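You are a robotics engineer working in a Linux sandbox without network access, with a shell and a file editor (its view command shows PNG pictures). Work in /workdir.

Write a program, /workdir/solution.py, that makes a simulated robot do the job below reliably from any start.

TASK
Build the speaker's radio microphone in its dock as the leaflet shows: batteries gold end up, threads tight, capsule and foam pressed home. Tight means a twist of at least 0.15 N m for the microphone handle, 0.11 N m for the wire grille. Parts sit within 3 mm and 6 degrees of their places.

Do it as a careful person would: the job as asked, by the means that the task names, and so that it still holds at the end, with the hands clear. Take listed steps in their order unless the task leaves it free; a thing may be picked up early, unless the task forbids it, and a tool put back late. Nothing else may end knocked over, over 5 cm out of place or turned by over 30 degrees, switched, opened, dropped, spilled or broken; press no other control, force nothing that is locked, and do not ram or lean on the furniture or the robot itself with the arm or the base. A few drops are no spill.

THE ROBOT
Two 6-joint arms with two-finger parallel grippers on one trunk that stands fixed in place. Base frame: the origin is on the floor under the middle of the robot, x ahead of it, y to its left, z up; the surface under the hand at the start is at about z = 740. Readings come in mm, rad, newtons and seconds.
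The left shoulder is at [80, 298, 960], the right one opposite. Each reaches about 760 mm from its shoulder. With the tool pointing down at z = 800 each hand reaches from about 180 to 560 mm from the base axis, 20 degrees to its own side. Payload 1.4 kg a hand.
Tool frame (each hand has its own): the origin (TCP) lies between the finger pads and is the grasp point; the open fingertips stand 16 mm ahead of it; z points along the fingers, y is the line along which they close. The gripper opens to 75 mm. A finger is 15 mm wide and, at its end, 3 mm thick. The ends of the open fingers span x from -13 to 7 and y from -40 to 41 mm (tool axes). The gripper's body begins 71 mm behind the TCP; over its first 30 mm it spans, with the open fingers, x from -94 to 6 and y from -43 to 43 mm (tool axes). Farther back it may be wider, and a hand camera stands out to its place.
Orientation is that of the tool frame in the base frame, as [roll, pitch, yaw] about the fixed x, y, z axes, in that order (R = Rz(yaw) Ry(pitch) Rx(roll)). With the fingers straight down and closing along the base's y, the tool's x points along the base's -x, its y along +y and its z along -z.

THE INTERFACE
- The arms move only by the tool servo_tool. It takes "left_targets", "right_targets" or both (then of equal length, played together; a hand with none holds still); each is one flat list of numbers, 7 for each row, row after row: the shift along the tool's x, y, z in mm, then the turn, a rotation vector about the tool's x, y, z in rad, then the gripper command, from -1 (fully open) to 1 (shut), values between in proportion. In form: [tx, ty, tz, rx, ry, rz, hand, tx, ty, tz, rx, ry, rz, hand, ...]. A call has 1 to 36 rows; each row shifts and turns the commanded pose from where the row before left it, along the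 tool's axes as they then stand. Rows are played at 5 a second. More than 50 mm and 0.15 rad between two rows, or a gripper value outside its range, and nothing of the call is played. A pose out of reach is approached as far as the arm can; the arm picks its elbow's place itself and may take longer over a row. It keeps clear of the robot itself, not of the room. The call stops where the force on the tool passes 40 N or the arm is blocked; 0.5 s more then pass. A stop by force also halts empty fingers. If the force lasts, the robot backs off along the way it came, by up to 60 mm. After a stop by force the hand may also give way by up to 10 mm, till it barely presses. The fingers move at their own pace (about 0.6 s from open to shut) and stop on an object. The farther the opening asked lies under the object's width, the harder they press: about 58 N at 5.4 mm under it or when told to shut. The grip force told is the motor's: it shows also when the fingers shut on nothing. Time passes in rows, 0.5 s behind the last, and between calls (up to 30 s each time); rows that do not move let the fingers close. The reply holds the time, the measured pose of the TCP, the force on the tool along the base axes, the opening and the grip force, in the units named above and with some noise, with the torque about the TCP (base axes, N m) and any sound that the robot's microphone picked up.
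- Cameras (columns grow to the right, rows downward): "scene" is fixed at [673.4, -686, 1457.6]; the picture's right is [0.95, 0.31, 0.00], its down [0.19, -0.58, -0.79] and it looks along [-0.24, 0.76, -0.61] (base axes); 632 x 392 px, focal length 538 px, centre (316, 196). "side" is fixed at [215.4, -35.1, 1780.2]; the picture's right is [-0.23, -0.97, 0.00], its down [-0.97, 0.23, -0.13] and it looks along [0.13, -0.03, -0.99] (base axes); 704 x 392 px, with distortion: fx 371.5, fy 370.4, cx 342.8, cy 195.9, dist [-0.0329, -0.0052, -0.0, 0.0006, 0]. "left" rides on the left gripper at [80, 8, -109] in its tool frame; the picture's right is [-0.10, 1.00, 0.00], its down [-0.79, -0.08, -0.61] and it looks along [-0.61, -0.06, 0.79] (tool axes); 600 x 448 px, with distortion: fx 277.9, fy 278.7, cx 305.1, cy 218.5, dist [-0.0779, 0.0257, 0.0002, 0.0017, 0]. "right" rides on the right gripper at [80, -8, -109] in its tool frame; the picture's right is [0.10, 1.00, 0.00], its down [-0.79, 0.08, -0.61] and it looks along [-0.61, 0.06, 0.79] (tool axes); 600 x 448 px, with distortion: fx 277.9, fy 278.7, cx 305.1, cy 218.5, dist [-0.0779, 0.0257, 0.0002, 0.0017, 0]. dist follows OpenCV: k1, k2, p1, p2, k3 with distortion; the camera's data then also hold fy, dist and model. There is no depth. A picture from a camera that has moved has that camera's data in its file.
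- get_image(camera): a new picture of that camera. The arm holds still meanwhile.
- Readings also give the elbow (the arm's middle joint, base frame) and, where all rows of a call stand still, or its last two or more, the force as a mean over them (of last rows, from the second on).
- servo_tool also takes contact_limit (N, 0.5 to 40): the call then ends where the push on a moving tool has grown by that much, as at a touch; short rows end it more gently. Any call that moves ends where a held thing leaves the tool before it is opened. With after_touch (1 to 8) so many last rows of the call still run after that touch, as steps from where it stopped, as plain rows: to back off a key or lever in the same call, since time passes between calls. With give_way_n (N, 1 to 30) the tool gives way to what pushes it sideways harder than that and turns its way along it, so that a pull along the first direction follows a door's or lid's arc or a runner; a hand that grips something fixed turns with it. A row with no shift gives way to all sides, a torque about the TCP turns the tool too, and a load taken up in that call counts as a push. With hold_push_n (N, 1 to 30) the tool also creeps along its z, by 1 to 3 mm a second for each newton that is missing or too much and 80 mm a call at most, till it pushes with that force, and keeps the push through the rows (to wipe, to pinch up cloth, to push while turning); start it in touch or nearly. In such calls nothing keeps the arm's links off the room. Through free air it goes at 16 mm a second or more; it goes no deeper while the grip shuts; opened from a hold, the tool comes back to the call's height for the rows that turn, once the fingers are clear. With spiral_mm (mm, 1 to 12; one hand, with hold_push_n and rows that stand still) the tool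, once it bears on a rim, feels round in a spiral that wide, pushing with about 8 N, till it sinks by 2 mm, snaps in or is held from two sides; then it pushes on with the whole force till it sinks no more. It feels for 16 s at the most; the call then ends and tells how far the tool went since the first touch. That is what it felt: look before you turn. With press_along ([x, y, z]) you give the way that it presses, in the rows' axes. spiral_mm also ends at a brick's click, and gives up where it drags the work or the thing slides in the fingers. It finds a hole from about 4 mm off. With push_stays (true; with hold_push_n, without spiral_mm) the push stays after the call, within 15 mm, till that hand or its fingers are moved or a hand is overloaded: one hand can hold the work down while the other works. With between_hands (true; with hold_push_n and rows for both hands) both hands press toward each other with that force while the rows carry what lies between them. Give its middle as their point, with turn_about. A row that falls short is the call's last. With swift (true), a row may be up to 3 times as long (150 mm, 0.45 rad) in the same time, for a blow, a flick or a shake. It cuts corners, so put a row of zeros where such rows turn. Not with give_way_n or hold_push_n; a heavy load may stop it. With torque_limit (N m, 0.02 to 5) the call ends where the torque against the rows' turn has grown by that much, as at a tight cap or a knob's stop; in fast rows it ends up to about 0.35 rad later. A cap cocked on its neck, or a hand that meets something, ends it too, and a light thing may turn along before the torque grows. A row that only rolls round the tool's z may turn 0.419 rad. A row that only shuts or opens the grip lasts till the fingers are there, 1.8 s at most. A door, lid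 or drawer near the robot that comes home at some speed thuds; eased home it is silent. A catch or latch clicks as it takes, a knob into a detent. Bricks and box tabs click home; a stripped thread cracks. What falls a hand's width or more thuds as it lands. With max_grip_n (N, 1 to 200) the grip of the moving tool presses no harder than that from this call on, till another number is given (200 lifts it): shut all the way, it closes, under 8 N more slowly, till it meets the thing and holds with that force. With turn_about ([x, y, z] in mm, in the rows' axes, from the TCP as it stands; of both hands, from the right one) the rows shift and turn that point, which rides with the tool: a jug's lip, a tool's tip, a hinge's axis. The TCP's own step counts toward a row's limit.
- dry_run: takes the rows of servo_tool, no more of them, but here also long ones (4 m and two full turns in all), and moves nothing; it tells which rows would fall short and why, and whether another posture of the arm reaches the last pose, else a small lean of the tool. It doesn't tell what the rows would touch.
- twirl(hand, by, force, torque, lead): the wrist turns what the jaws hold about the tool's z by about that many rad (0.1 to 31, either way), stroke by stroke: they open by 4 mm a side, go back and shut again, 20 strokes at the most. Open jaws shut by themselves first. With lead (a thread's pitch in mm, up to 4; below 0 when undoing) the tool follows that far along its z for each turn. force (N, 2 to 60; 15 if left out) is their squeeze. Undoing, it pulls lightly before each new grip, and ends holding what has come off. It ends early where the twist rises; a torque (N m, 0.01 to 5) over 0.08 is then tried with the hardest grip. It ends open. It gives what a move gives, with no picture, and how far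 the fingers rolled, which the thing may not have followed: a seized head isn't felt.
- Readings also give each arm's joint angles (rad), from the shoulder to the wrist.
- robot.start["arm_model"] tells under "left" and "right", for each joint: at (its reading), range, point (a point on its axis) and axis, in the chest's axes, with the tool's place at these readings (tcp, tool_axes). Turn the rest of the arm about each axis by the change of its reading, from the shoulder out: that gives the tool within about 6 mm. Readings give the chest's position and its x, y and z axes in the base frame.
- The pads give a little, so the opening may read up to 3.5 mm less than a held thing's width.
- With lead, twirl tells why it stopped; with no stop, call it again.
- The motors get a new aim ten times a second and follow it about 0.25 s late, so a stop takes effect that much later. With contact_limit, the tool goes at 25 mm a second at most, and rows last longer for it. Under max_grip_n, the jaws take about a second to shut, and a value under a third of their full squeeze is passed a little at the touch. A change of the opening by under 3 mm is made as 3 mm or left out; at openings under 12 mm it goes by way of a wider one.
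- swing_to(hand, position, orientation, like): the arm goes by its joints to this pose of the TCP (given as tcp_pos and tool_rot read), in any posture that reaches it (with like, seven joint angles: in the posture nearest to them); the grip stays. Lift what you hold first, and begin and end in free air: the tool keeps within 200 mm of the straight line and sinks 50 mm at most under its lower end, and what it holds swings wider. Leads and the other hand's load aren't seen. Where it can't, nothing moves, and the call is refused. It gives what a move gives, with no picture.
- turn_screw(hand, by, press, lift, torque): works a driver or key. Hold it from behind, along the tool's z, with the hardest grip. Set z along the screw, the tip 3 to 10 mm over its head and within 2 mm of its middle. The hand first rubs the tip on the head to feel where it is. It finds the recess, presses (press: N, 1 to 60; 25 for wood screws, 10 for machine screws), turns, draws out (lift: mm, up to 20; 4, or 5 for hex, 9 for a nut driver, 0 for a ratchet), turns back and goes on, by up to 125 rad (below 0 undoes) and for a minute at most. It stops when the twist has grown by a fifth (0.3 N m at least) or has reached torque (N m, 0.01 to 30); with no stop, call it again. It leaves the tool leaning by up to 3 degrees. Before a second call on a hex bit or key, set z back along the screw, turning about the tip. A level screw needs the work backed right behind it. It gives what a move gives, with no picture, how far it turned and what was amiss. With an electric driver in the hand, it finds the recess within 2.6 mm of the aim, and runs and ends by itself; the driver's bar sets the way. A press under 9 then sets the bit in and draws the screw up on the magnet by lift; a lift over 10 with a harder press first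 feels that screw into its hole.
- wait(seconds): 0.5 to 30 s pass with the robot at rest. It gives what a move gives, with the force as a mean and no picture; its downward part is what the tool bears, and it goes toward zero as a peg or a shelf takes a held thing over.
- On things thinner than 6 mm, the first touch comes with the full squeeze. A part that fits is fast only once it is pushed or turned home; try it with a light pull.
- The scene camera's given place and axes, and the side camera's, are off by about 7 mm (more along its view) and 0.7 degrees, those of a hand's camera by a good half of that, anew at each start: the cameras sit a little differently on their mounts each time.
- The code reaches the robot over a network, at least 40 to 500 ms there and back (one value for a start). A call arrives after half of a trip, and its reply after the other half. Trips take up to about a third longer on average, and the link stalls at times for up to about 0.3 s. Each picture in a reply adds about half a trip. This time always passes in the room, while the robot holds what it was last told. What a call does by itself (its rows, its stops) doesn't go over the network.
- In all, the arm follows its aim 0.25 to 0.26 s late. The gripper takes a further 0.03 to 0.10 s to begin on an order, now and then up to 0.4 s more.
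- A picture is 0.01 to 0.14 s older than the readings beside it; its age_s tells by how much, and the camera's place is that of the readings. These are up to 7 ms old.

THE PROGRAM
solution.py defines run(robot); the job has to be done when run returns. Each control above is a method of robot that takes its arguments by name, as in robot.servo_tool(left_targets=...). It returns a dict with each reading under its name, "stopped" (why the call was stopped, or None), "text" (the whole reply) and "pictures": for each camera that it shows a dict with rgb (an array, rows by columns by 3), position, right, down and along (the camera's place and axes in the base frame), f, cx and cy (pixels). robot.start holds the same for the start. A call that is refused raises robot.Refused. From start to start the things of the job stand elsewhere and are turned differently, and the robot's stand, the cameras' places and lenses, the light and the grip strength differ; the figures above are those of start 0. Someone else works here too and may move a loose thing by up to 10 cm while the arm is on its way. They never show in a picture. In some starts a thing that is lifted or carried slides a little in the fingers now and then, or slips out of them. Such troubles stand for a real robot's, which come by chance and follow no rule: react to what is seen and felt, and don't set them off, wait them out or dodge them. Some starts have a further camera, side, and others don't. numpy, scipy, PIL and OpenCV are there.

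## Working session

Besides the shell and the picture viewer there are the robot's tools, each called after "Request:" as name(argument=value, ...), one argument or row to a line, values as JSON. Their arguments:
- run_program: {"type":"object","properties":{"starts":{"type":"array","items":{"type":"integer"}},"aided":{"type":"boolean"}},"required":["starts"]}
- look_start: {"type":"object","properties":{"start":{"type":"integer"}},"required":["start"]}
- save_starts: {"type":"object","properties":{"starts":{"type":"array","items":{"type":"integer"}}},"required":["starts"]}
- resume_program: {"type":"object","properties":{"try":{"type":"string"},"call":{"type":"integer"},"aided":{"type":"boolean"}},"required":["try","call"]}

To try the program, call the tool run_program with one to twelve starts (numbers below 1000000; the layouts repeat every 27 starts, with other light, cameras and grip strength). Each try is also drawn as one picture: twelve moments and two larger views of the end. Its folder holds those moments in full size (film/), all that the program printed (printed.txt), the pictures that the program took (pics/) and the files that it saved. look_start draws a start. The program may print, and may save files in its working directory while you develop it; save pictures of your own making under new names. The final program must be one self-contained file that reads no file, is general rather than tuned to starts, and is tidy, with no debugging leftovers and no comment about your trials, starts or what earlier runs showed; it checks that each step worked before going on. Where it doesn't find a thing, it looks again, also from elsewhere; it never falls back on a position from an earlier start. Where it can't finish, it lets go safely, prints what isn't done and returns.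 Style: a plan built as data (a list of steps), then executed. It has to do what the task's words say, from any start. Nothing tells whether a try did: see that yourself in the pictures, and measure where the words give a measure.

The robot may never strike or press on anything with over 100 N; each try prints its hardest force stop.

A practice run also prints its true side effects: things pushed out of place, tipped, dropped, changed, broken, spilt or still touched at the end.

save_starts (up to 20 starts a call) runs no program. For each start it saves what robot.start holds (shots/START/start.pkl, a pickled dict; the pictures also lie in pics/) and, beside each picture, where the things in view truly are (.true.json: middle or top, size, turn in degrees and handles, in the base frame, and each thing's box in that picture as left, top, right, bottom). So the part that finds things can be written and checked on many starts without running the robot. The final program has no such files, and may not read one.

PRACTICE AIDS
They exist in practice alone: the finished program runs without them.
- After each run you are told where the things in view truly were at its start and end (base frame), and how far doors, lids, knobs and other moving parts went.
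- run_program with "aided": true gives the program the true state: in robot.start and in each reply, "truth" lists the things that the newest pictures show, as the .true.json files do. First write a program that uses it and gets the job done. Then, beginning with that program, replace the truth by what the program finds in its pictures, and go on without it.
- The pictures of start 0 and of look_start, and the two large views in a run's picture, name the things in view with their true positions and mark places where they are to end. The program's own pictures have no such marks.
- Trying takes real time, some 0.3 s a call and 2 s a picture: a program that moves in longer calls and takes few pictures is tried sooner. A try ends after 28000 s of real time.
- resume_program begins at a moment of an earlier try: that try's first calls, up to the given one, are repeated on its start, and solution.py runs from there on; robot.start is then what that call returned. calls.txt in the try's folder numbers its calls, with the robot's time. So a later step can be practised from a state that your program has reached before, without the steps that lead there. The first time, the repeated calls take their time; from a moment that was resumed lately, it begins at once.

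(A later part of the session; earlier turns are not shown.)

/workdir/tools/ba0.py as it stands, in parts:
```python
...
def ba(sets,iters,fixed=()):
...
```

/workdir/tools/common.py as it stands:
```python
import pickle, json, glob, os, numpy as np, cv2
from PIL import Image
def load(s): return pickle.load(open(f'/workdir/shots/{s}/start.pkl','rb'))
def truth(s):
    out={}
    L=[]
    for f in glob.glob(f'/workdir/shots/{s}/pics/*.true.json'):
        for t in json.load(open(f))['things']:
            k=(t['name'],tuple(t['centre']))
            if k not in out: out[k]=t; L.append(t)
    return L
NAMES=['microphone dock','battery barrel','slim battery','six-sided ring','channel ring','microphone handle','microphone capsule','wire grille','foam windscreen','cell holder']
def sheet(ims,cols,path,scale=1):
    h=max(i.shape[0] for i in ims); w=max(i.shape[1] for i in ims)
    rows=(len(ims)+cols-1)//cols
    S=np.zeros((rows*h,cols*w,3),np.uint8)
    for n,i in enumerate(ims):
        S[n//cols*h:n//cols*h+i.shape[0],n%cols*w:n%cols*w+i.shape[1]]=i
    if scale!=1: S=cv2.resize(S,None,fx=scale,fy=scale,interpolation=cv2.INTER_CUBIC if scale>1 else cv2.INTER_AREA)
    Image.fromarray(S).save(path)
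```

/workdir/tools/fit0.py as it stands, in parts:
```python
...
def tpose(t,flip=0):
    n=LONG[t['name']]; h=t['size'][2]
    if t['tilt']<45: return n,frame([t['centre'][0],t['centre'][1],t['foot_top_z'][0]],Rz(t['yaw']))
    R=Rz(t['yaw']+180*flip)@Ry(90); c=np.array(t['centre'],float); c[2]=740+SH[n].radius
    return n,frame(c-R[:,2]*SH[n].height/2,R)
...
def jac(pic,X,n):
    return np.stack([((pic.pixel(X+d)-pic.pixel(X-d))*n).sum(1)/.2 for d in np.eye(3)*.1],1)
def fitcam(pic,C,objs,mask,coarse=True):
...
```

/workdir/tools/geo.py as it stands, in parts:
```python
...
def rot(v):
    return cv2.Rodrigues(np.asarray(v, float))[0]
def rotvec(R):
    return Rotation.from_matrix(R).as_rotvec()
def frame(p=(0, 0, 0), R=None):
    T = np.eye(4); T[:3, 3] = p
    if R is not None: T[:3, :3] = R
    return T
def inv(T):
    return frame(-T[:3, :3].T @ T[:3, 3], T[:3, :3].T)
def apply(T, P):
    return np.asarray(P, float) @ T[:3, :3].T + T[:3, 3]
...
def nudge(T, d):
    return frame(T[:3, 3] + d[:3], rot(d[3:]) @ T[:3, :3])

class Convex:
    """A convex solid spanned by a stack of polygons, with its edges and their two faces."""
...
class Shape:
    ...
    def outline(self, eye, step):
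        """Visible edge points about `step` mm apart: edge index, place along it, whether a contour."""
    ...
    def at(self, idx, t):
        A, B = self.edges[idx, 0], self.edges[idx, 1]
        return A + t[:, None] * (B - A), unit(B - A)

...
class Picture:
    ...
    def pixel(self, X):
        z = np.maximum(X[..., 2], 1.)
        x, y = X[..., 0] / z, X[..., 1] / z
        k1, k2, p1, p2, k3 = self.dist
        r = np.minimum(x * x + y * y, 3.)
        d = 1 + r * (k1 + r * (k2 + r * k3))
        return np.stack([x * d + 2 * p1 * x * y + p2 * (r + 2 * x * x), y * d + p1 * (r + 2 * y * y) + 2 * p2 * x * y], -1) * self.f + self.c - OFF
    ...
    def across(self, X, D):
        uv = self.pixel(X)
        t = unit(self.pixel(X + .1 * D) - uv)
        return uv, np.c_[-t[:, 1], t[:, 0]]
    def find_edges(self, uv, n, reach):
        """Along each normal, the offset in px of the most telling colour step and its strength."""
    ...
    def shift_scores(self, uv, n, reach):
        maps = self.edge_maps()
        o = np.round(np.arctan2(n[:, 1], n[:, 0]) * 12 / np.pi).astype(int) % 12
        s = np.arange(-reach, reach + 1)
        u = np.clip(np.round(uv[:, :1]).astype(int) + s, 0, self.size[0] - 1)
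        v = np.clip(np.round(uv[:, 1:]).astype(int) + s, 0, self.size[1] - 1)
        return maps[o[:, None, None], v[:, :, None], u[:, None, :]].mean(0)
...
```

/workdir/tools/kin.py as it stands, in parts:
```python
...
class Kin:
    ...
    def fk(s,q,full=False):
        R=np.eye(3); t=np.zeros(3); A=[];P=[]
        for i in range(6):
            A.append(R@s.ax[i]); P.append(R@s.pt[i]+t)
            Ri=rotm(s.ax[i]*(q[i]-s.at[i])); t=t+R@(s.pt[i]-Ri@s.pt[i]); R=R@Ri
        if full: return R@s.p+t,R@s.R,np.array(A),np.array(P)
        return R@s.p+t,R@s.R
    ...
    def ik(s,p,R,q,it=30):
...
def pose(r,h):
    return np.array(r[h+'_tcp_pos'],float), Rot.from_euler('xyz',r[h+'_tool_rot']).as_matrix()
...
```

Request:
run_program(
  starts=[5,12,22],
  aided=true,
)

```text
start 5: the program ran to its end; ended at 269 s after 198 calls; force stops 0; side effects: none; picture: runs/006_start5/film.png
truly, at the start (base frame, mm): microphone dock middle [400.0, -102.0, 755.0], turned 90.0 degrees; battery barrel middle [321.0, 184.0, 778.0], turned 43.0 degrees; slim battery middle [603.0, 69.0, 765.0], turned 13.0 degrees; slim battery middle [479.0, 49.0, 765.0], turned 160.0 degrees; six-sided ring middle [545.0, 180.0, 744.0], turned 138.0 degrees; channel ring middle [601.0, -130.0, 744.0], turned 60.0 degrees; microphone handle middle [573.0, -63.0, 760.0], turned 55.0 degrees; microphone capsule middle [549.0, 58.0, 751.0], turned -102.0 degrees; wire grille middle [547.0, -209.0, 766.0], turned -123.0 degrees; foam windscreen middle [559.0, -335.0, 763.0], turned 13.0 degrees; capsule holder middle [398.0, -222.0, 748.0], turned -90.0 degrees; cell holder middle [398.0, 63.0, 753.0], turned -90.0 degrees; pizza box inner wall middle [426.0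, 318.0, 741.0], turned to 0.0 degrees (shut 90.0, open 0.0); pizza box wall top middle [426.0, 346.0, 741.0], turned to -0.0 degrees (shut 90.0, open 0.0); pizza box left front ear middle [315.0, 374.0, 741.0], turned to -0.0 degrees (shut 90.0, open 0.0); pizza box front wall middle [426.0, 374.0, 741.0], turned to -0.0 degrees (shut 90.0, open 0.0)
truly, at the end (base frame, mm): microphone dock middle [400.0, -102.0, 755.0], turned 90.0 degrees; battery barrel middle [321.0, 184.0, 778.0], turned 43.0 degrees; slim battery middle [603.0, 69.0, 765.0], turned 13.0 degrees; slim battery middle [479.0, 49.0, 765.0], turned 160.0 degrees; six-sided ring middle [545.0, 180.0, 744.0], turned 138.0 degrees; channel ring middle [601.0, -130.0, 744.0], turned 60.0 degrees; microphone handle middle [573.0, -63.0, 760.0], turned 55.0 degrees; microphone capsule middle [549.0, 58.0, 751.0], turned -102.0 degrees; wire grille middle [547.0, -209.0, 766.0], turned -123.0 degrees; foam windscreen middle [559.0, -335.0, 763.0], turned 13.0 degrees; pizza box left front ear middle [315.0, 374.0, 741.0], turned to -0.0 degrees (shut 90.0, open 0.0); pizza box left side middle [315.0, 491.0, 741.0], turned to 0.0 degrees (shut 90.0, open 0.0); pizza box front wall middle [426.0, 374.0, 741.0], turned to -0.0 degrees (shut 90.0, open 0.0); pizza box wall top middle [426.0, 346.0, 741.0], turned to -0.0 degrees (shut 90.0, open 0.0); pizza box inner wall middle [426.0, 318.0, 741.0], turned to 0.0 degrees (shut 90.0, open 0.0); capsule holder middle [398.0, -222.0, 748.0], turned -90.0 degrees
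truly, parts that move: pizza box inner wall turns from 90 (shut) to 0 (open) degrees: 0 at the start, 0 to 0 on the way, 0 at the end; pizza box wall top turns from 90 (shut) to 0 (open) degrees: -0 at the start, -0 to -0 on the way, -0 at the end; pizza box left front ear turns from 90 (shut) to 0 (open) degrees: -0 at the start, -0 to -0 on the way, -0 at the end; pizza box front wall turns from 90 (shut) to 0 (open) degrees: -0 at the start, -0 to -0 on the way, -0 at the end; pizza box left side turns from 90 (shut) to 0 (open) degrees: 0 at the start, 0 to 0 on the way, 0 at the end; pizza box right front ear turns from 90 (shut) to 0 (open) degrees: -0 at the start, -0 to -0 on the way, -0 at the end

start 12: the program ran to its end; ended at 210 s after 196 calls; force stops 0; side effects: none; picture: runs/006_start12/film.png
truly, at the start (base frame, mm): microphone dock middle [342.0, -58.0, 755.0], turned 110.0 degrees; battery barrel middle [311.0, 130.0, 778.0], turned -52.0 degrees; slim battery middle [483.0, -138.0, 765.0], turned 104.0 degrees; slim battery middle [520.0, -113.0, 765.0], turned 78.0 degrees; six-sided ring middle [551.0, 45.0, 744.0], turned 132.0 degrees; channel ring middle [472.0, 53.0, 744.0], turned 50.0 degrees; microphone handle middle [343.0, 207.0, 760.0], turned -171.0 degrees; microphone capsule middle [475.0, -209.0, 751.0], turned -87.0 degrees; wire grille middle [464.0, -45.0, 766.0], turned -30.0 degrees; foam windscreen middle [466.0, -271.0, 763.0], turned 89.0 degrees; cell holder middle [398.0, 113.0, 753.0], turned -90.0 degrees; folded blue t-shirt middle [389.0, -537.0, 769.0], turned -89.0 degrees; folded blue t-shirt middle [385.0, -535.0, 749.0], turned -91.0 degrees; pizza box inner wall middle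 [426.0, 368.0, 741.0], turned to 0.0 degrees (shut 90.0, open 0.0); pizza box wall top middle [426.0, 396.0, 741.0], turned to -0.0 degrees (shut 90.0, open 0.0); pizza box left front ear middle [315.0, 424.0, 741.0], turned to -0.0 degrees (shut 90.0, open 0.0)
truly, at the end (base frame, mm): microphone dock middle [342.0, -58.0, 755.0], turned 110.0 degrees; battery barrel middle [311.0, 130.0, 778.0], turned -52.0 degrees; slim battery middle [483.0, -138.0, 765.0], turned 104.0 degrees; slim battery middle [520.0, -113.0, 765.0], turned 78.0 degrees; six-sided ring middle [551.0, 45.0, 744.0], turned 132.0 degrees; channel ring middle [472.0, 53.0, 744.0], turned 50.0 degrees; microphone handle middle [343.0, 207.0, 760.0], turned -171.0 degrees; microphone capsule middle [475.0, -209.0, 751.0], turned -87.0 degrees; wire grille middle [464.0, -45.0, 766.0], turned -30.0 degrees; foam windscreen middle [466.0, -271.0, 763.0], turned 89.0 degrees; pizza box left front ear middle [315.0, 424.0, 741.0], turned to -0.0 degrees (shut 90.0, open 0.0); pizza box inner wall middle [426.0, 368.0, 741.0], turned to 0.0 degrees (shut 90.0, open 0.0); pizza box wall top middle [426.0, 396.0, 741.0], turned to -0.0 degrees (shut 90.0, open 0.0); pizza box front wall middle [426.0, 424.0, 741.0], turned to -0.0 degrees (shut 90.0, open 0.0); folded blue t-shirt middle [389.0, -537.0, 769.0], turned -89.0 degrees; pizza box left side middle [315.0, 541.0, 741.0], turned to 0.0 degrees (shut 90.0, open 0.0)
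truly, parts that move: pizza box inner wall turns from 90 (shut) to 0 (open) degrees: 0 at the start, 0 to 0 on the way, 0 at the end; pizza box wall top turns from 90 (shut) to 0 (open) degrees: -0 at the start, -0 to -0 on the way, -0 at the end; pizza box left front ear turns from 90 (shut) to 0 (open) degrees: -0 at the start, -0 to -0 on the way, -0 at the end; pizza box front wall turns from 90 (shut) to 0 (open) degrees: -0 at the start, -0 to -0 on the way, -0 at the end; pizza box left side turns from 90 (shut) to 0 (open) degrees: 0 at the start, 0 to 0 on the way, 0 at the end; pizza box right front ear turns from 90 (shut) to 0 (open) degrees: -0 at the start, -0 to -0 on the way, -0 at the end
UNREACHABLE right [ 478.9 -208.6  936.4]
UNREACHABLE right [ 479.9 -208.9  933.4]

start 22: the program ran to its end; ended at 236 s after 198 calls; force stops 0; side effects: none; picture: runs/006_start22/film.png
truly, at the start (base frame, mm): microphone dock middle [384.0, -56.0, 755.0], turned -87.0 degrees; battery barrel middle [543.0, 89.0, 778.0], turned -146.0 degrees; slim battery middle [253.0, 39.0, 765.0], turned -123.0 degrees; slim battery middle [429.0, 73.0, 765.0], turned 47.0 degrees; six-sided ring middle [314.0, 277.0, 744.0], turned 94.0 degrees; channel ring middle [577.0, -224.0, 744.0], turned -29.0 degrees; microphone handle middle [535.0, -32.0, 760.0], turned 99.0 degrees; microphone capsule middle [279.0, -49.0, 751.0], turned -45.0 degrees; wire grille middle [490.0, -260.0, 766.0], turned -51.0 degrees; foam windscreen middle [485.0, -176.0, 763.0], turned 170.0 degrees; cell holder middle [348.0, 113.0, 753.0], turned -90.0 degrees; capsule holder middle [348.0, -172.0, 748.0], turned -90.0 degrees; pizza box inner wall middle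 [376.0, 368.0, 741.0], turned to 0.0 degrees (shut 90.0, open 0.0); pizza box wall top middle [376.0, 396.0, 741.0], turned to -0.0 degrees (shut 90.0, open 0.0); pizza box left front ear middle [265.0, 424.0, 741.0], turned to -0.0 degrees (shut 90.0, open 0.0); pizza box front wall middle [376.0, 424.0, 741.0], turned to -0.0 degrees (shut 90.0, open 0.0)
truly, at the end (base frame, mm): microphone dock middle [384.0, -56.0, 755.0], turned -87.0 degrees; battery barrel middle [543.0, 89.0, 778.0], turned -146.0 degrees; slim battery middle [253.0, 39.0, 765.0], turned -123.0 degrees; slim battery middle [429.0, 73.0, 765.0], turned 47.0 degrees; six-sided ring middle [314.0, 277.0, 744.0], turned 94.0 degrees; channel ring middle [577.0, -224.0, 744.0], turned -29.0 degrees; microphone handle middle [535.0, -32.0, 760.0], turned 99.0 degrees; microphone capsule middle [279.0, -49.0, 751.0], turned -45.0 degrees; wire grille middle [490.0, -260.0, 766.0], turned -51.0 degrees; foam windscreen middle [485.0, -176.0, 763.0], turned 170.0 degrees; pizza box left front ear middle [265.0, 424.0, 741.0], turned to -0.0 degrees (shut 90.0, open 0.0); pizza box wall top middle [376.0, 396.0, 741.0], turned to -0.0 degrees (shut 90.0, open 0.0); pizza box inner wall middle [376.0, 368.0, 741.0], turned to 0.0 degrees (shut 90.0, open 0.0); pizza box front wall middle [376.0, 424.0, 741.0], turned to -0.0 degrees (shut 90.0, open 0.0); folded blue t-shirt middle [339.0, -537.0, 769.0], turned -89.0 degrees; folded blue t-shirt middle [335.0, -535.0, 749.0], turned -91.0 degrees
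truly, parts that move: pizza box inner wall turns from 90 (shut) to 0 (open) degrees: 0 at the start, 0 to 0 on the way, 0 at the end; pizza box wall top turns from 90 (shut) to 0 (open) degrees: -0 at the start, -0 to -0 on the way, -0 at the end; pizza box left front ear turns from 90 (shut) to 0 (open) degrees: -0 at the start, -0 to -0 on the way, -0 at the end; pizza box front wall turns from 90 (shut) to 0 (open) degrees: -0 at the start, -0 to -0 on the way, -0 at the end; pizza box left side turns from 90 (shut) to 0 (open) degrees: 0 at the start, 0 to 0 on the way, 0 at the end; pizza box right front ear turns from 90 (shut) to 0 (open) degrees: -0 at the start, -0 to -0 on the way, -0 at the end
```

```bash
cd /workdir
python3 -c "
import sys; sys.path.insert(0,'tools')
from common import *
L=pickle.load(open('runs/006_start12/log.pkl','rb'))
ims=[]
for h in ('left',):
  print(sorted(set(round(e['r'][h+'_gripper_width']) for e in L if e['cam']==h)))
  for w in (75,19):
    S=np.array([e['pic']['rgb'] for e in L if e['cam']==h and abs(e['r'][h+'_gripper_width']-w)<2]).astype(float)
    im=(255*np.clip(S.mean(0)/190,0,1)**.6).astype(np.uint8)[140:400,90:570]; print(len(S))
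    im=cv2.resize(im,None,fx=3,fy=3,interpolation=cv2.INTER_CUBIC)
    for x in range(100,570,20): cv2.line(im,((x-90)*3+1,0),((x-90)*3+1,8),(255,0,0)); cv2.putText(im,str(x),((x-90)*3-12,20),0,.4,(255,0,0))
    for y in range(160,400,20): cv2.line(im,(0,(y-140)*3+1),(8,(y-140)*3+1),(255,0,0)); cv2.putText(im,str(y),(10,(y-140)*3+5),0,.4,(255,0,0))
    ims.append(im)
sheet(ims,1,'view/a.png')
"
```

```text
[7, 8, 19, 37, 38, 56, 74, 75]
23
7
```

View /workdir/view/a.png

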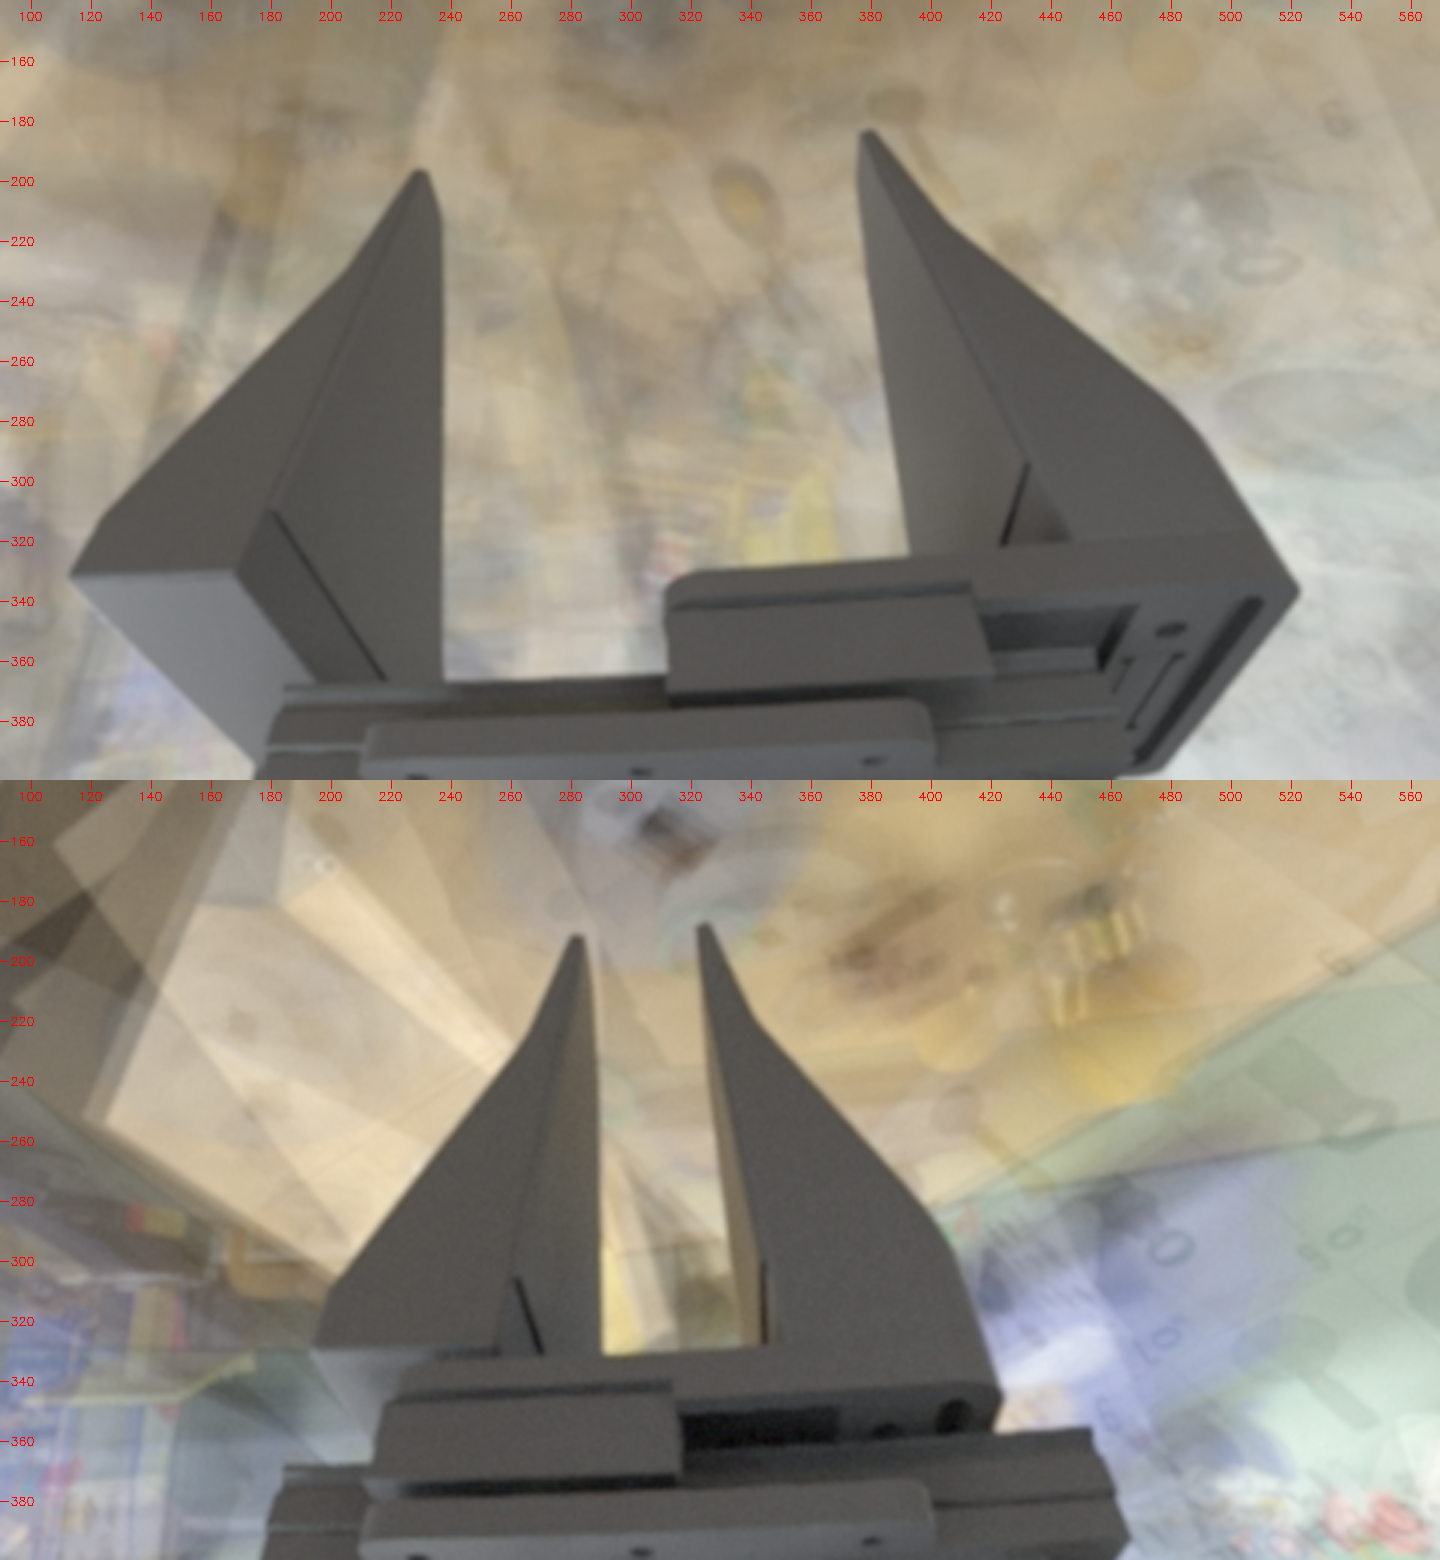

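```bash
cd /workdir; cat > tools/mounts.py <<'E'
import sys; sys.path.insert(0,'/workdir/tools')
from fit0 import *
from scipy.optimize import least_squares
np.set_printoptions(precision=2,suppress=True,linewidth=170)
M={}
for h in ('left','right'):
    Ts=[inv(frame(*pose(load(s),h)))@Picture(load(s)['pictures'][h]).given for s in range(40)]
    M[h]=frame(np.mean([T[:3,3] for T in Ts],0),Rotation.from_matrix([T[:3,:3] for T in Ts]).mean().as_matrix()); print(h,M[h][:3,3],rotvec(M[h][:3,:3]).round(4).tolist())
pic=Picture(load(12)['pictures']['left']); Mi=inv(M['left'])
for n,s,a,b in [('tip',-1,(230,196.7),(282.7,191.7)),('kink',-1,(206.7,229.3),(266.7,222.7)),('k2',-1,(124,311.7),(200,310)),('corner',-1,(113.3,331.7),(194.3,328.7)),('innear',-1,(167.3,330),(255.7,328.7)),('slit',-1,(180.5,310),(262,305.5)),
  ('tip',1,(379.3,183.7),(324.7,188)),('kink',1,(406,214.7),(341.7,219.3)),('k2',1,(486.7,280),(406.7,295)),('corner',1,(523,337),(424,345.7)),('slit',1,(432.5,294),(344.5,300))]:
    f=lambda p: np.r_[pic.pixel(apply(Mi,p+[0,s*37.5,0]))-a,pic.pixel(apply(Mi,p+[0,s*9.4,0]))-b]
    r=least_squares(f,np.zeros(3)); print(n,s,r.x,r.fun)
for s,a in ((-1,(237,211.7)),(-1,(237.7,366.7)),(1,(375.7,199.3)),(1,(393.3,324))):
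    f=lambda p: pic.pixel(apply(Mi,[p[0],s*37.5-1,p[1]]))-a
    print('far',s,least_squares(f,np.zeros(2)).x)
E
python3 tools/mounts.py
```

```text
left [  80.18    7.99 -109.36] [-0.4963, -0.5472, 1.6014]
right [  80.17   -7.89 -108.42] [-0.5334, -0.4836, 1.4152]
tip -1 [ 4.43 -1.39 12.42] [-0.02 -0.22  0.02  0.22]
kink -1 [  4.13  -7.08 -12.62] [-0.08 -1.01  0.08  0.98]
k2 -1 [  3.59 -25.53 -55.6 ] [ 0.02  0.57 -0.02 -0.55]
corner -1 [  4.31 -24.88 -63.29] [-0.01 -0.37  0.01  0.36]
innear -1 [  6.    -4.58 -64.66] [ 0.02  0.88 -0.04 -0.85]
slit -1 [  4.39  -3.98 -55.9 ] [-0.02 -0.46  0.02  0.44]
tip 1 [ 3.83  1.58 13.72] [-0.   -0.06  0.    0.06]
kink 1 [  3.76   7.51 -13.24] [-0.01 -0.17  0.01  0.17]
k2 1 [ -1.01  26.13 -49.46] [ 0.35  4.38 -0.32 -4.39]
corner 1 [  1.78  24.93 -70.59] [ 0.05  0.65 -0.05 -0.66]
slit 1 [  4.2    4.04 -55.32] [-0.01 -0.09  0.01  0.09]
far -1 [-7.36 14.82]
far -1 [-55.51 -48.46]
far 1 [-2.09  8.48]
far 1 [-35.24 -41.68]
```

```bash
cd /workdir; cat > tools/bafing.py <<'E'
import sys; sys.path.insert(0,'/workdir/tools')
from fit0 import *
np.set_printoptions(precision=2,suppress=True,linewidth=170)
MOUNT={'left':frame([80.2,8,-109.4],rot([-0.4963,-0.5472,1.6014])),'right':frame([80.2,-7.9,-108.4],rot([-0.5334,-0.4836,1.4152]))}
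FD=dict(z0=15,z1=-13,xn0=4,xn1=4,xn2=4,xf0=-6,xf1=-27,xf2=-58,y0=0,y1=0,y2=0,t0=3,t1=7.3,t2=23)
def finger(d,s):
    L=[(-50,d['xn2'],d['xf2'],d['y2'],d['t2']),(d['z1'],d['xn1'],d['xf1'],d['y1'],d['t1']),(d['z0'],d['xn0'],d['xf0'],d['y0'],d['t0'])]
    R=[np.array([[xf,s*y,z],[xn,s*y,z],[xn,s*t,z],[xf,s*t,z]])[::s] for z,xn,xf,y,t in L]
    return Shape([Convex(R[:2]),Convex(R[1:])])
def fpoints(pic,C,F,w):
    out=[]
    for s in (-1,1):
        T=frame([0,s*w/2,0]); M=inv(C)@T; S=F[s]
        idx,t,con=S.outline(inv(M)[:3,3],1.)
        P,D=S.at(idx,t); ok=con&(P[:,2]>-38)&((np.abs(D[:,2])>.1)|(P[:,2]>0))
        X=apply(M,P[ok]); uv,n=pic.across(X,D[ok]@M[:3,:3].T)
        out.append(dict(s=s,idx=idx[ok],t=t[ok],X=X,uv=uv,n=n,Pw=apply(T,P[ok])))
    return out
if __name__=='__main__':
    groups=[]
    for s in range(40):
        if s in (5,12,22): continue
        for h in MOUNT: st=load(s); groups.append([h,MOUNT[h],[(Picture(st['pictures'][h]),st[h+'_gripper_width'])],s])
    for s in (5,12,22):
        L=pickle.load(open(f'runs/006_start{s}/log.pkl','rb'))
        for h in MOUNT: groups.append([h,MOUNT[h],[(Picture(e['pic']),e['r'][h+'_gripper_width']) for e in L if e['cam']==h][::3],s])
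    F={s:finger(FD,s) for s in (-1,1)}
    for G in groups:
        pic,w=G[2][0]; best=None
        for dz in (-8,-4,0,4,8):
            C=G[1]@frame([0,0,dz]); ps=fpoints(pic,C,F,w)
            sc=cv2.GaussianBlur(pic.shift_scores(np.vstack([p['uv'] for p in ps]),np.vstack([p['n'] for p in ps]),24),(0,0),1.5); v,u=np.unravel_index(sc.argmax(),sc.shape)
            if best is None or sc.max()>best[0]: best=sc.max(),C@frame([-(u-24)*.41,-(v-24)*.41,0])
        G[1]=best[1]; del pic.maps
    keys=list(FD); F0=dict(FD); nk=len(keys)
    for reach in (8,6,6,4,4,3,3,2,2,2,2):
        F={s:finger(FD,s) for s in (-1,1)}; PF={k:{s:finger({**FD,k:FD[k]+.02},s) for s in (-1,1)} for k in keys}
        N=nk+6*len(groups); H=np.zeros((N,N)); b=np.zeros(N); res=[]
        H[:nk,:nk]+=np.eye(nk); b[:nk]+=[F0[k]-FD[k] for k in keys]
        for gi,(h,C,pics,_) in enumerate(groups):
            ix=np.r_[np.arange(nk),nk+6*gi+np.arange(6)]; wp=10/np.array([2.5]*3+[.005]*3)**2
            H[ix[nk:],ix[nk:]]+=wp; b[ix[nk:]]+=wp*np.r_[MOUNT[h][:3,3]-C[:3,3],rotvec(MOUNT[h][:3,:3]@C[:3,:3].T)]
            for pic,w in pics:
                for p in fpoints(pic,C,F,w):
                    r,g=pic.find_edges(p['uv'],p['n'],reach); ww=g**2/(g**2+25)/(1+(r/(.2*reach))**2)*4
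                    A=jac(pic,p['X'],p['n'])@C[:3,:3].T; P0=F[p['s']].at(p['idx'],p['t'])[0]
                    Jm=np.c_[np.stack([((PF[k][p['s']].at(p['idx'],p['t'])[0]-P0)*A).sum(1)/.02 for k in keys],1),-A,-np.cross(p['Pw']-C[:3,3],A)]
                    H[np.ix_(ix,ix)]+=Jm.T@(Jm*ww[:,None]); b[ix]+=Jm.T@(ww*r); res.append(r[g>5])
        d=np.linalg.solve(H,b)
        for i,k in enumerate(keys): FD[k]+=d[i]
        for gi,G in enumerate(groups): G[1]=nudge(G[1],d[nk+6*gi:][:6])
        print(round(float(np.median(np.abs(np.concatenate(res)))),3),end=' ')
    print({k:round(float(v),2) for k,v in FD.items()})
    for h in MOUNT:
        E=np.array([np.r_[(inv(MOUNT[h])@G[1])[:3,3],np.degrees(rotvec((inv(MOUNT[h])@G[1])[:3,:3]))] for G in groups if G[0]==h]); print(h,E.mean(0),E.std(0),np.abs(E).max(0)); print(E[-3:])
    pickle.dump((FD,{(G[3],G[0]):G[1] for G in groups}),open('view/fing.pkl','wb'))
    F={s:finger(FD,s) for s in (-1,1)}; ims=[]
    for G,k in ((groups[-3],0),(groups[-3],5),(groups[-4],3),(groups[7],0)):
        pic,w=G[2][k]; im=cv2.resize((255*(pic.rgb/255.)**.65).astype(np.uint8),None,fx=3,fy=3,interpolation=cv2.INTER_CUBIC)
        for p in fpoints(pic,G[1],F,w):
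            for u in p['uv']: cv2.circle(im,tuple(np.round(u*3+1).astype(int)),1,(255,0,255),-1)
        ims.append(im[500:850,540:1320])
    sheet(ims,2,'view/a.png')
E
time python3 tools/bafing.py
```

```text
0.999 0.233 0.144 0.138 0.137 0.136 0.137 0.136 0.136 0.136 0.136 {'z0': 15.2, 'z1': -11.31, 'xn0': 6.6, 'xn1': 6.58, 'xn2': 6.95, 'xf0': -5.74, 'xf1': -28.37, 'xf2': -64.96, 'y0': -0.04, 'y1': 0.69, 'y2': 3.64, 't0': 2.76, 't1': 7.53, 't2': 23.32}
left [ 0.04 -0.45  0.08  0.02  0.04  0.05] [2.3  2.5  4.4  0.09 0.11 0.16] [ 6.08  6.65 11.25  0.22  0.49  0.48]
[[-1.48  0.31  1.46  0.15  0.49 -0.11]
 [-0.2  -2.97  0.75  0.08  0.12  0.17]
 [-1.76  3.91 -4.22  0.16 -0.13  0.11]]
right [-0.92  0.46 -0.24 -0.02 -0.02  0.01] [2.26 2.1  4.33 0.1  0.11 0.19] [7.15 5.55 9.21 0.22 0.35 0.51]
[[-2.86  2.82  9.21 -0.13 -0.09  0.51]
 [-5.09  1.17  1.12  0.09 -0.   -0.08]
 [ 0.29  1.5   5.4  -0.14  0.35  0.08]]
real	0m10.412s
user	0m9.764s
sys	0m0.811s
```

View /workdir/view/a.png

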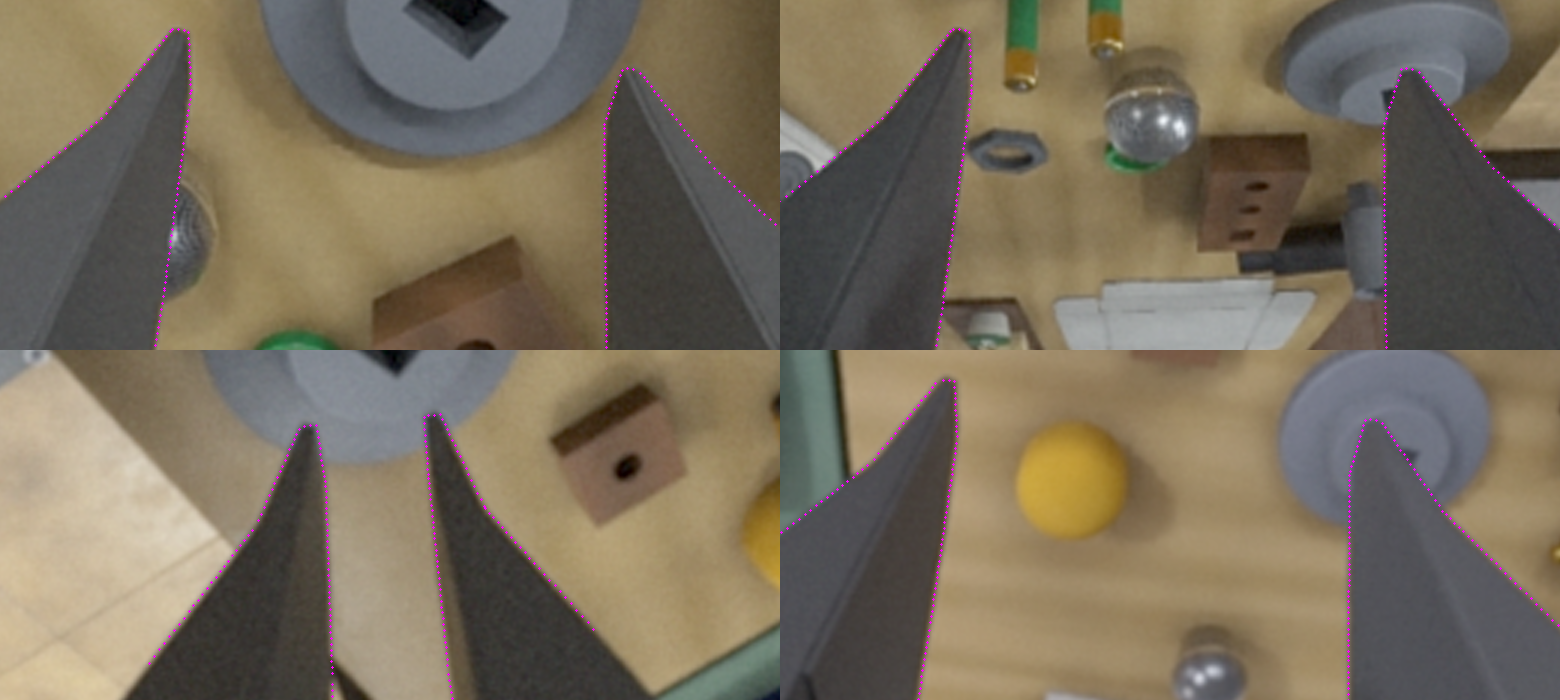

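```bash
cd /workdir
cat > tools/cal1.py <<'E'
import sys; sys.path.insert(0,'/workdir/tools')
from ba0 import *; from bafing import finger,MOUNT
FD,MT=pickle.load(open('view/fing.pkl','rb')); F={s:finger(FD,s) for s in (-1,1)}
def gm(pic,C,w):
    m=np.zeros((448,600),np.uint8)
    for s in (-1,1):
        for c in F[s].solids: cv2.fillConvexPoly(m,cv2.convexHull(pic.pixel(apply(inv(C),c.points+[0,s*w/2,0])).astype(np.int32)),1)
    m[285:,70:560]=1
    return cv2.dilate(m,np.ones((9,9),np.uint8))>0
if __name__=='__main__':
  sets=[]
  for s in (5,12,22):
    L=pickle.load(open(f'runs/006_start{s}/log.pkl','rb'))
    T=[t for e in L for t in e['truth'] if t['name'] in LONG]; T=list({(t['name'],tuple(t['centre'])):t for t in T}.values())
    objs=[tpose(t,1) for t in T]; views=[]; es=[]
    for e in L:
        h=e['cam']
        if h not in MOUNT: continue
        pic=Picture(e['pic']); m=gm(pic,MT[s,h],e['r'][h+'_gripper_width']); r=fitcam(pic,frame(*pose(e['r'],h))@MT[s,h],objs,m); pic.maps=None
        if r and r[1]>.5 and r[2]>350: views.append([pic,r[0],m]); es.append(e)
    print(s,len(views)); sets.append(dict(objs=objs,prior=[o[1] for o in objs],views=views,es=es,s=s))
  ba(sets,[4,3,3,2,2,2,1.5,1.5],fixed=[('cells','w'),('cells','d'),('cells','H')])
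  for S in sets:
    for (n,T),P in zip(S['objs'],S['prior']):
        if n in('handle','capsule'): print(n,(T[:3,3]-P[:3,3]),np.degrees(rotvec(T[:3,:3]@P[:3,:3].T)))
  pickle.dump([dict(s=S['s'],objs=S['objs'],views=[(e['cam'],e['r'],v[1],e['tag']) for e,v in zip(S['es'],S['views'])]) for S in sets],open('view/cal1.pkl','wb'))
E
time OMP_NUM_THREADS=1 python3 tools/cal1.py
```

```text
5 93
12 91
22 85
4 0.35 | 3 0.259 | 3 0.251 | 2 0.241 | 2 0.236 | 2 0.235 | 1.5 0.23 | 1.5 0.229 | 
 dock=dict(R=55.80, z1=9.95, r2=55.45, z2=13.31, r3=33.87, z3=17.82, r4=29.85, H=29.80, w=24.25, d=16.25),
 barrel=dict(w=23.13, d=15.38, z1=22.56, r1=18.13, z15=21.94, R=18.04, z2=66.95, r=16.66, H=77.09, b=7.06, s=7.97),
 battery=dict(R=6.71, z1=34.80, H=48.57),
 hexring=dict(R=25.44, r=15.88, H=8.01),
 ring=dict(R=19.84, r=16.07, H=7.77),
 handle=dict(R0=18.36, R=18.91, z1=78.13, r=14.97, H=104.66, b=5.77),
 capsule=dict(r=5.79, z1=8.03, R=11.18, H=29.80),
 grille=dict(r=18.76, z1=12.61, R=23.69, zc=28.25, h=23.95),
 foam=dict(R0=28.89, R=29.45, z1=23.01, h=24.93),
 cells=dict(w=149.97, d=59.89, H=25.74),
 stand=dict(w=43.56, d=43.56, H=15.74, b=6.66),
handle [ 0.32 -0.13 -1.29] [-0.9   0.13  0.31]
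capsule [-0.49 -0.36  0.53] [-1.46  0.07 -1.13]
handle [-0.73  0.56  0.15] [-0.03 -0.44  0.12]
capsule [-0.67  0.    0.42] [-0.72  0.16 -0.12]
handle [ 0.69  1.02 -0.55] [-0.82  2.36 -0.43]
capsule [0.4  0.02 0.62] [ 0.16  0.79 -0.03]
real	3m7.922s
user	3m3.611s
sys	0m3.555s
```

```bash
cd /workdir; cat > tools/cal2.py <<'E'
import sys; sys.path.insert(0,'/workdir/tools')
from fit0 import *; from kin import Kin,J
from scipy.optimize import least_squares
np.set_printoptions(precision=2,suppress=True,linewidth=170)
FD,MT=pickle.load(open('view/fing.pkl','rb'))
sets=pickle.load(open('view/cal1.pkl','rb'))
def grav(K,q):
    p,R,A,P=K.fk(q,True)
    pts=[(1,(P[1]+P[2])/2,1.5),(2,(P[2]+P[3])/2,1.0),(3,P[4],.45),(4,P[5],.4),(5,p+R@[-35,0,-90],.7)]
    return np.array([sum(m*np.cross(c-P[j],[0,0,-9.81])@A[j] for l,c,m in pts if l>=j) for j in range(6)])/1000
for S in sets:
  for h in ('left','right'):
    K=Kin(load(S['s'])['arm_model'][h]); V=[v for v in S['views'] if v[0]==h]
    Q=np.array([K.ik(*pose(v[1],h),np.array(v[1][h+'_joint angles'])[J])[0] for v in V]); G=np.array([grav(K,q) for q in Q])
    sg=np.sign(np.diff(Q,axis=0,prepend=Q[:1]))
    M0=MT[S['s'],h]
    def res(x,mode):
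        out=[]
        for v,q,g,s in zip(V,Q,G,sg):
            dq=x[:6]/1000
            if 'g' in mode: dq=dq+x[12:18]*g/1000
            if 'b' in mode: dq=dq+x[18:24]*s/1000
            if 's' in mode: dq=dq+x[24:30]*(q-Q.mean(0))/1000
            T=frame(*K.fk(q+dq))@nudge(M0,np.r_[x[6:9],x[9:12]/1000])
            Tt=v[2]@inv(M0); T=T@inv(M0)
            out.append(np.r_[Tt[:3,3]-T[:3,3],np.degrees(rotvec(Tt[:3,:3]@T[:3,:3].T))*4])
        return np.array(out)
    print('==',S['s'],h,len(V),'raw',res(np.zeros(30),'').mean(0)/[1,1,1,4,4,4],res(np.zeros(30),'').std(0)/[1,1,1,4,4,4])
    for mode in ('','g','gb','gbs'):
        r=least_squares(lambda x:np.r_[res(x,mode).ravel(),x*.005],np.zeros(30),loss='soft_l1',f_scale=.5); e=res(r.x,mode)
        print(f'{mode:4}',np.median(np.abs(e),0)*1.48/[1,1,1,4,4,4],'off',r.x[:6].round(0),'mount',r.x[6:12].round(1),*([('g',r.x[12:18].round(1).tolist())] if mode in('g','gbs') else []),*([r.x[18:24].round(1),r.x[24:].round(1)] if 's' in mode else []))
E
time OMP_NUM_THREADS=1 python3 tools/cal2.py
```

```text
== 5 left 48 raw [-0.87 -0.81  1.41 -0.62 -1.13  0.74] [1.49 1.95 1.94 0.26 0.36 0.17]
     [0.97 1.55 1.43 0.24 0.39 0.17] off [  1. -10.  25. -36.  -2.   7.] mount [ 1.  -1.1 -4.1 -3.1 -1.5 -6.7]
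g    [1.05 1.62 0.9  0.28 0.22 0.17] off [  1. -38.  36. -32.  -1.   7.] mount [ 0.7 -1.1 -1.9 -1.1 -1.9 -7. ] ('g', [-0.0, 2.2, -2.0, 4.5, 11.0, 8.1])
gb   [1.   1.5  1.12 0.29 0.21 0.13] off [  1. -40.  32. -31.  -1.   7.] mount [ 0.7 -1.2 -1.5 -0.6 -1.9 -7. ]
gbs  [0.63 0.69 0.79 0.25 0.18 0.17] off [  1. -14.  31. -30.   1.   7.] mount [-0.  -1.1 -1.5 -0.9 -4.6 -6.5] ('g', [0.0, -0.5, -0.2, 1.0, -49.8, 214.5]) [-2.1  0.3  1.4 -0.3 -0.3 -1.4] [ 10.4  10.2  -9.7  -6.4 -34.2   3.9]
== 5 right 45 raw [-0.82  1.09  1.95  0.96 -1.16 -0.19] [1.05 1.73 1.71 0.31 0.47 0.25]
     [0.86 1.02 1.62 0.15 0.17 0.2 ] off [ -2. -20.  33. -39. -13.   2.] mount [-0.5  0.6 -2.2  2.4  1.4  1.5]
g    [0.71 1.   0.89 0.21 0.27 0.13] off [ -2. -48.  43. -35. -13.   2.] mount [-0.3  0.4 -0.2  1.1  0.3  1.8] ('g', [-0.0, 2.6, -2.4, 7.2, 18.1, 161.7])
gb   [0.65 1.02 0.88 0.18 0.28 0.13] off [ -2. -48.  43. -35. -13.   2.] mount [-0.3  0.5 -0.3  1.2  0.2  1.9]
gbs  [0.34 0.61 0.8  0.15 0.24 0.18] off [ -2. -22.  42. -35. -10.   2.] mount [-0.4  0.6  0.1  1.4 -1.2  1.4] ('g', [-0.0, -0.2, -1.9, 8.3, -21.9, 185.0]) [-1.7 -0.1  0.4  0.3 -0.7 -0.5] [ 11.2  11.   -8.8  -2.1 -20.6  -0.3]
== 12 left 47 raw [ 1.72  3.24 -0.37  0.22  1.26 -1.61] [1.42 1.81 1.89 0.86 0.54 0.28]
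     [1.02 1.57 0.8  0.15 0.18 0.15] off [-13.  19. -17.  21. -14. -21.] mount [ 0.1  2.6 -2.   3.3 -1.1 21. ]
g    [0.9  1.17 0.73 0.23 0.12 0.16] off [-13.  17. -50.  23. -13. -21.] mount [-0.1  2.4 -0.8  4.1 -1.5 20.9] ('g', [0.0, -0.1, 6.1, 5.1, -5.4, -5.6])
gb   [0.62 1.29 0.8  0.17 0.09 0.12] off [-13.  18. -48.  21. -13. -21.] mount [-0.4  2.4 -1.1  4.2 -1.7 20.7]
gbs  [0.67 1.09 0.74 0.15 0.12 0.15] off [-13.  25. -61.  23. -14. -21.] mount [-0.2  2.5 -0.7  3.7 -1.2 20.4] ('g', [-0.0, -0.9, 8.0, 7.2, 11.2, -92.3]) [-2.2  0.   0.6  0.7 -1.2 -0.9] [-3.5 14.8  8.8  6.7  8.5  0.4]
== 12 right 44 raw [ 1.94 -7.81 -5.21 -3.97  5.07  2.87] [4.42 7.91 5.44 1.75 1.2  0.47]
     [4.17 8.76 4.74 0.26 0.36 0.19] off [   3.   96. -106.  127.   34.  -26.] mount [ -5.8  -5.5  -6.1  -0.9  -0.5 -25.1]
g    [2.94 8.49 1.97 0.33 0.31 0.19] off [  -1.  156. -236.  125.   32.  -28.] mount [ -6.6  -4.8  -6.1   3.3   2.9 -27.7] ('g', [0.0, -6.3, 26.0, -12.4, -23.7, -66.6])
gb   [3.03 7.4  1.89 0.33 0.3  0.21] off [  -2.  155. -247.  127.   33.  -29.] mount [ -6.9  -4.8  -5.2   3.1   3.1 -28.3]
gbs  [1.94 2.59 1.8  0.2  0.22 0.53] off [   0.  306. -434.  155.   23.  -26.] mount [ -2.1  -4.2  -2.    4.1   6.9 -25.2] ('g', [-0.0, -20.3, 56.2, -31.1, 86.4, -321.4]) [-0.1  0.3 -1.1 -2.   0.7  3.8] [-44.5 159.2  54.2  19.7  57.   -7.1]
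== 22 left 44 raw [-2.25 -6.72  1.95 -0.72 -3.47 -0.2 ] [2.22 5.71 3.6  1.17 0.39 0.28]
     [2.17 4.96 4.62 0.48 0.58 0.2 ] off [ 29. -42.  74. -90.  22.  11.] mount [ -4.4   0.3  -5.6  -3.6   0.8 -11. ]
g    [2.12 3.76 1.3  0.48 0.4  0.2 ] off [ 30. -86. 114. -82.  23.  12.] mount [ -4.3   0.4  -2.4  -0.6   0.3 -11.7] ('g', [-0.0, 4.4, -9.0, 15.1, 9.5, 58.1])
gb   [1.89 3.81 1.16 0.42 0.35 0.18] off [ 30. -89. 111. -81.  24.  12.] mount [ -4.2   0.6  -2.2  -0.8   0.3 -12.1]
gbs  [2.32 2.87 0.85 0.33 0.35 0.29] off [  30. -145.  148.  -74.   28.   12.] mount [ -4.1   1.   -1.   -0.2  -3.  -12.5] ('g', [0.0, 11.7, -16.5, 15.4, -70.0, 32.1]) [-0.9 -0.6  1.7 -0.1 -1.  -0.9] [  9.4 -56.6  -6.  -12.1 -46.7  -1.6]
== 22 right 41 raw [ 4.68 -6.71 -3.64 -1.49  3.61  3.84] [4.61 4.53 4.12 1.71 0.91 0.3 ]
     [4.97 5.05 2.93 0.29 0.33 0.19] off [-22.  59. -78.  89. -19. -46.] mount [ -0.2  -5.4   1.1  -2.2   0.2 -45.2]
g    [2.28 5.49 1.51 0.4  0.38 0.17] off [ -23.   93. -112.   91.  -20.  -47.] mount [  0.3  -4.5   1.1  -0.8   0.7 -46. ] ('g', [-0.0, -2.9, 5.1, 3.1, 1.3, -0.7])
gb   [2.94 4.93 1.58 0.31 0.33 0.18] off [ -23.   94. -110.   88.  -20.  -46.] mount [  0.3  -4.7   0.6  -1.    0.5 -45.8]
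gbs  [1.71 1.8  2.12 0.36 0.31 0.63] off [ -23.   74. -106.   81.  -20.  -46.] mount [ -0.9  -4.6  -0.5  -0.5   1.4 -45.2] ('g', [-0.0, -0.8, 4.5, 23.7, 14.2, -27.9]) [-1.5 -0.9 -0.4 -0.1  0.3  2.7] [-30.8   7.4  25.4  39.6   4.1   3.8]
real	1m18.418s
user	1m18.331s
sys	0m0.048s
```

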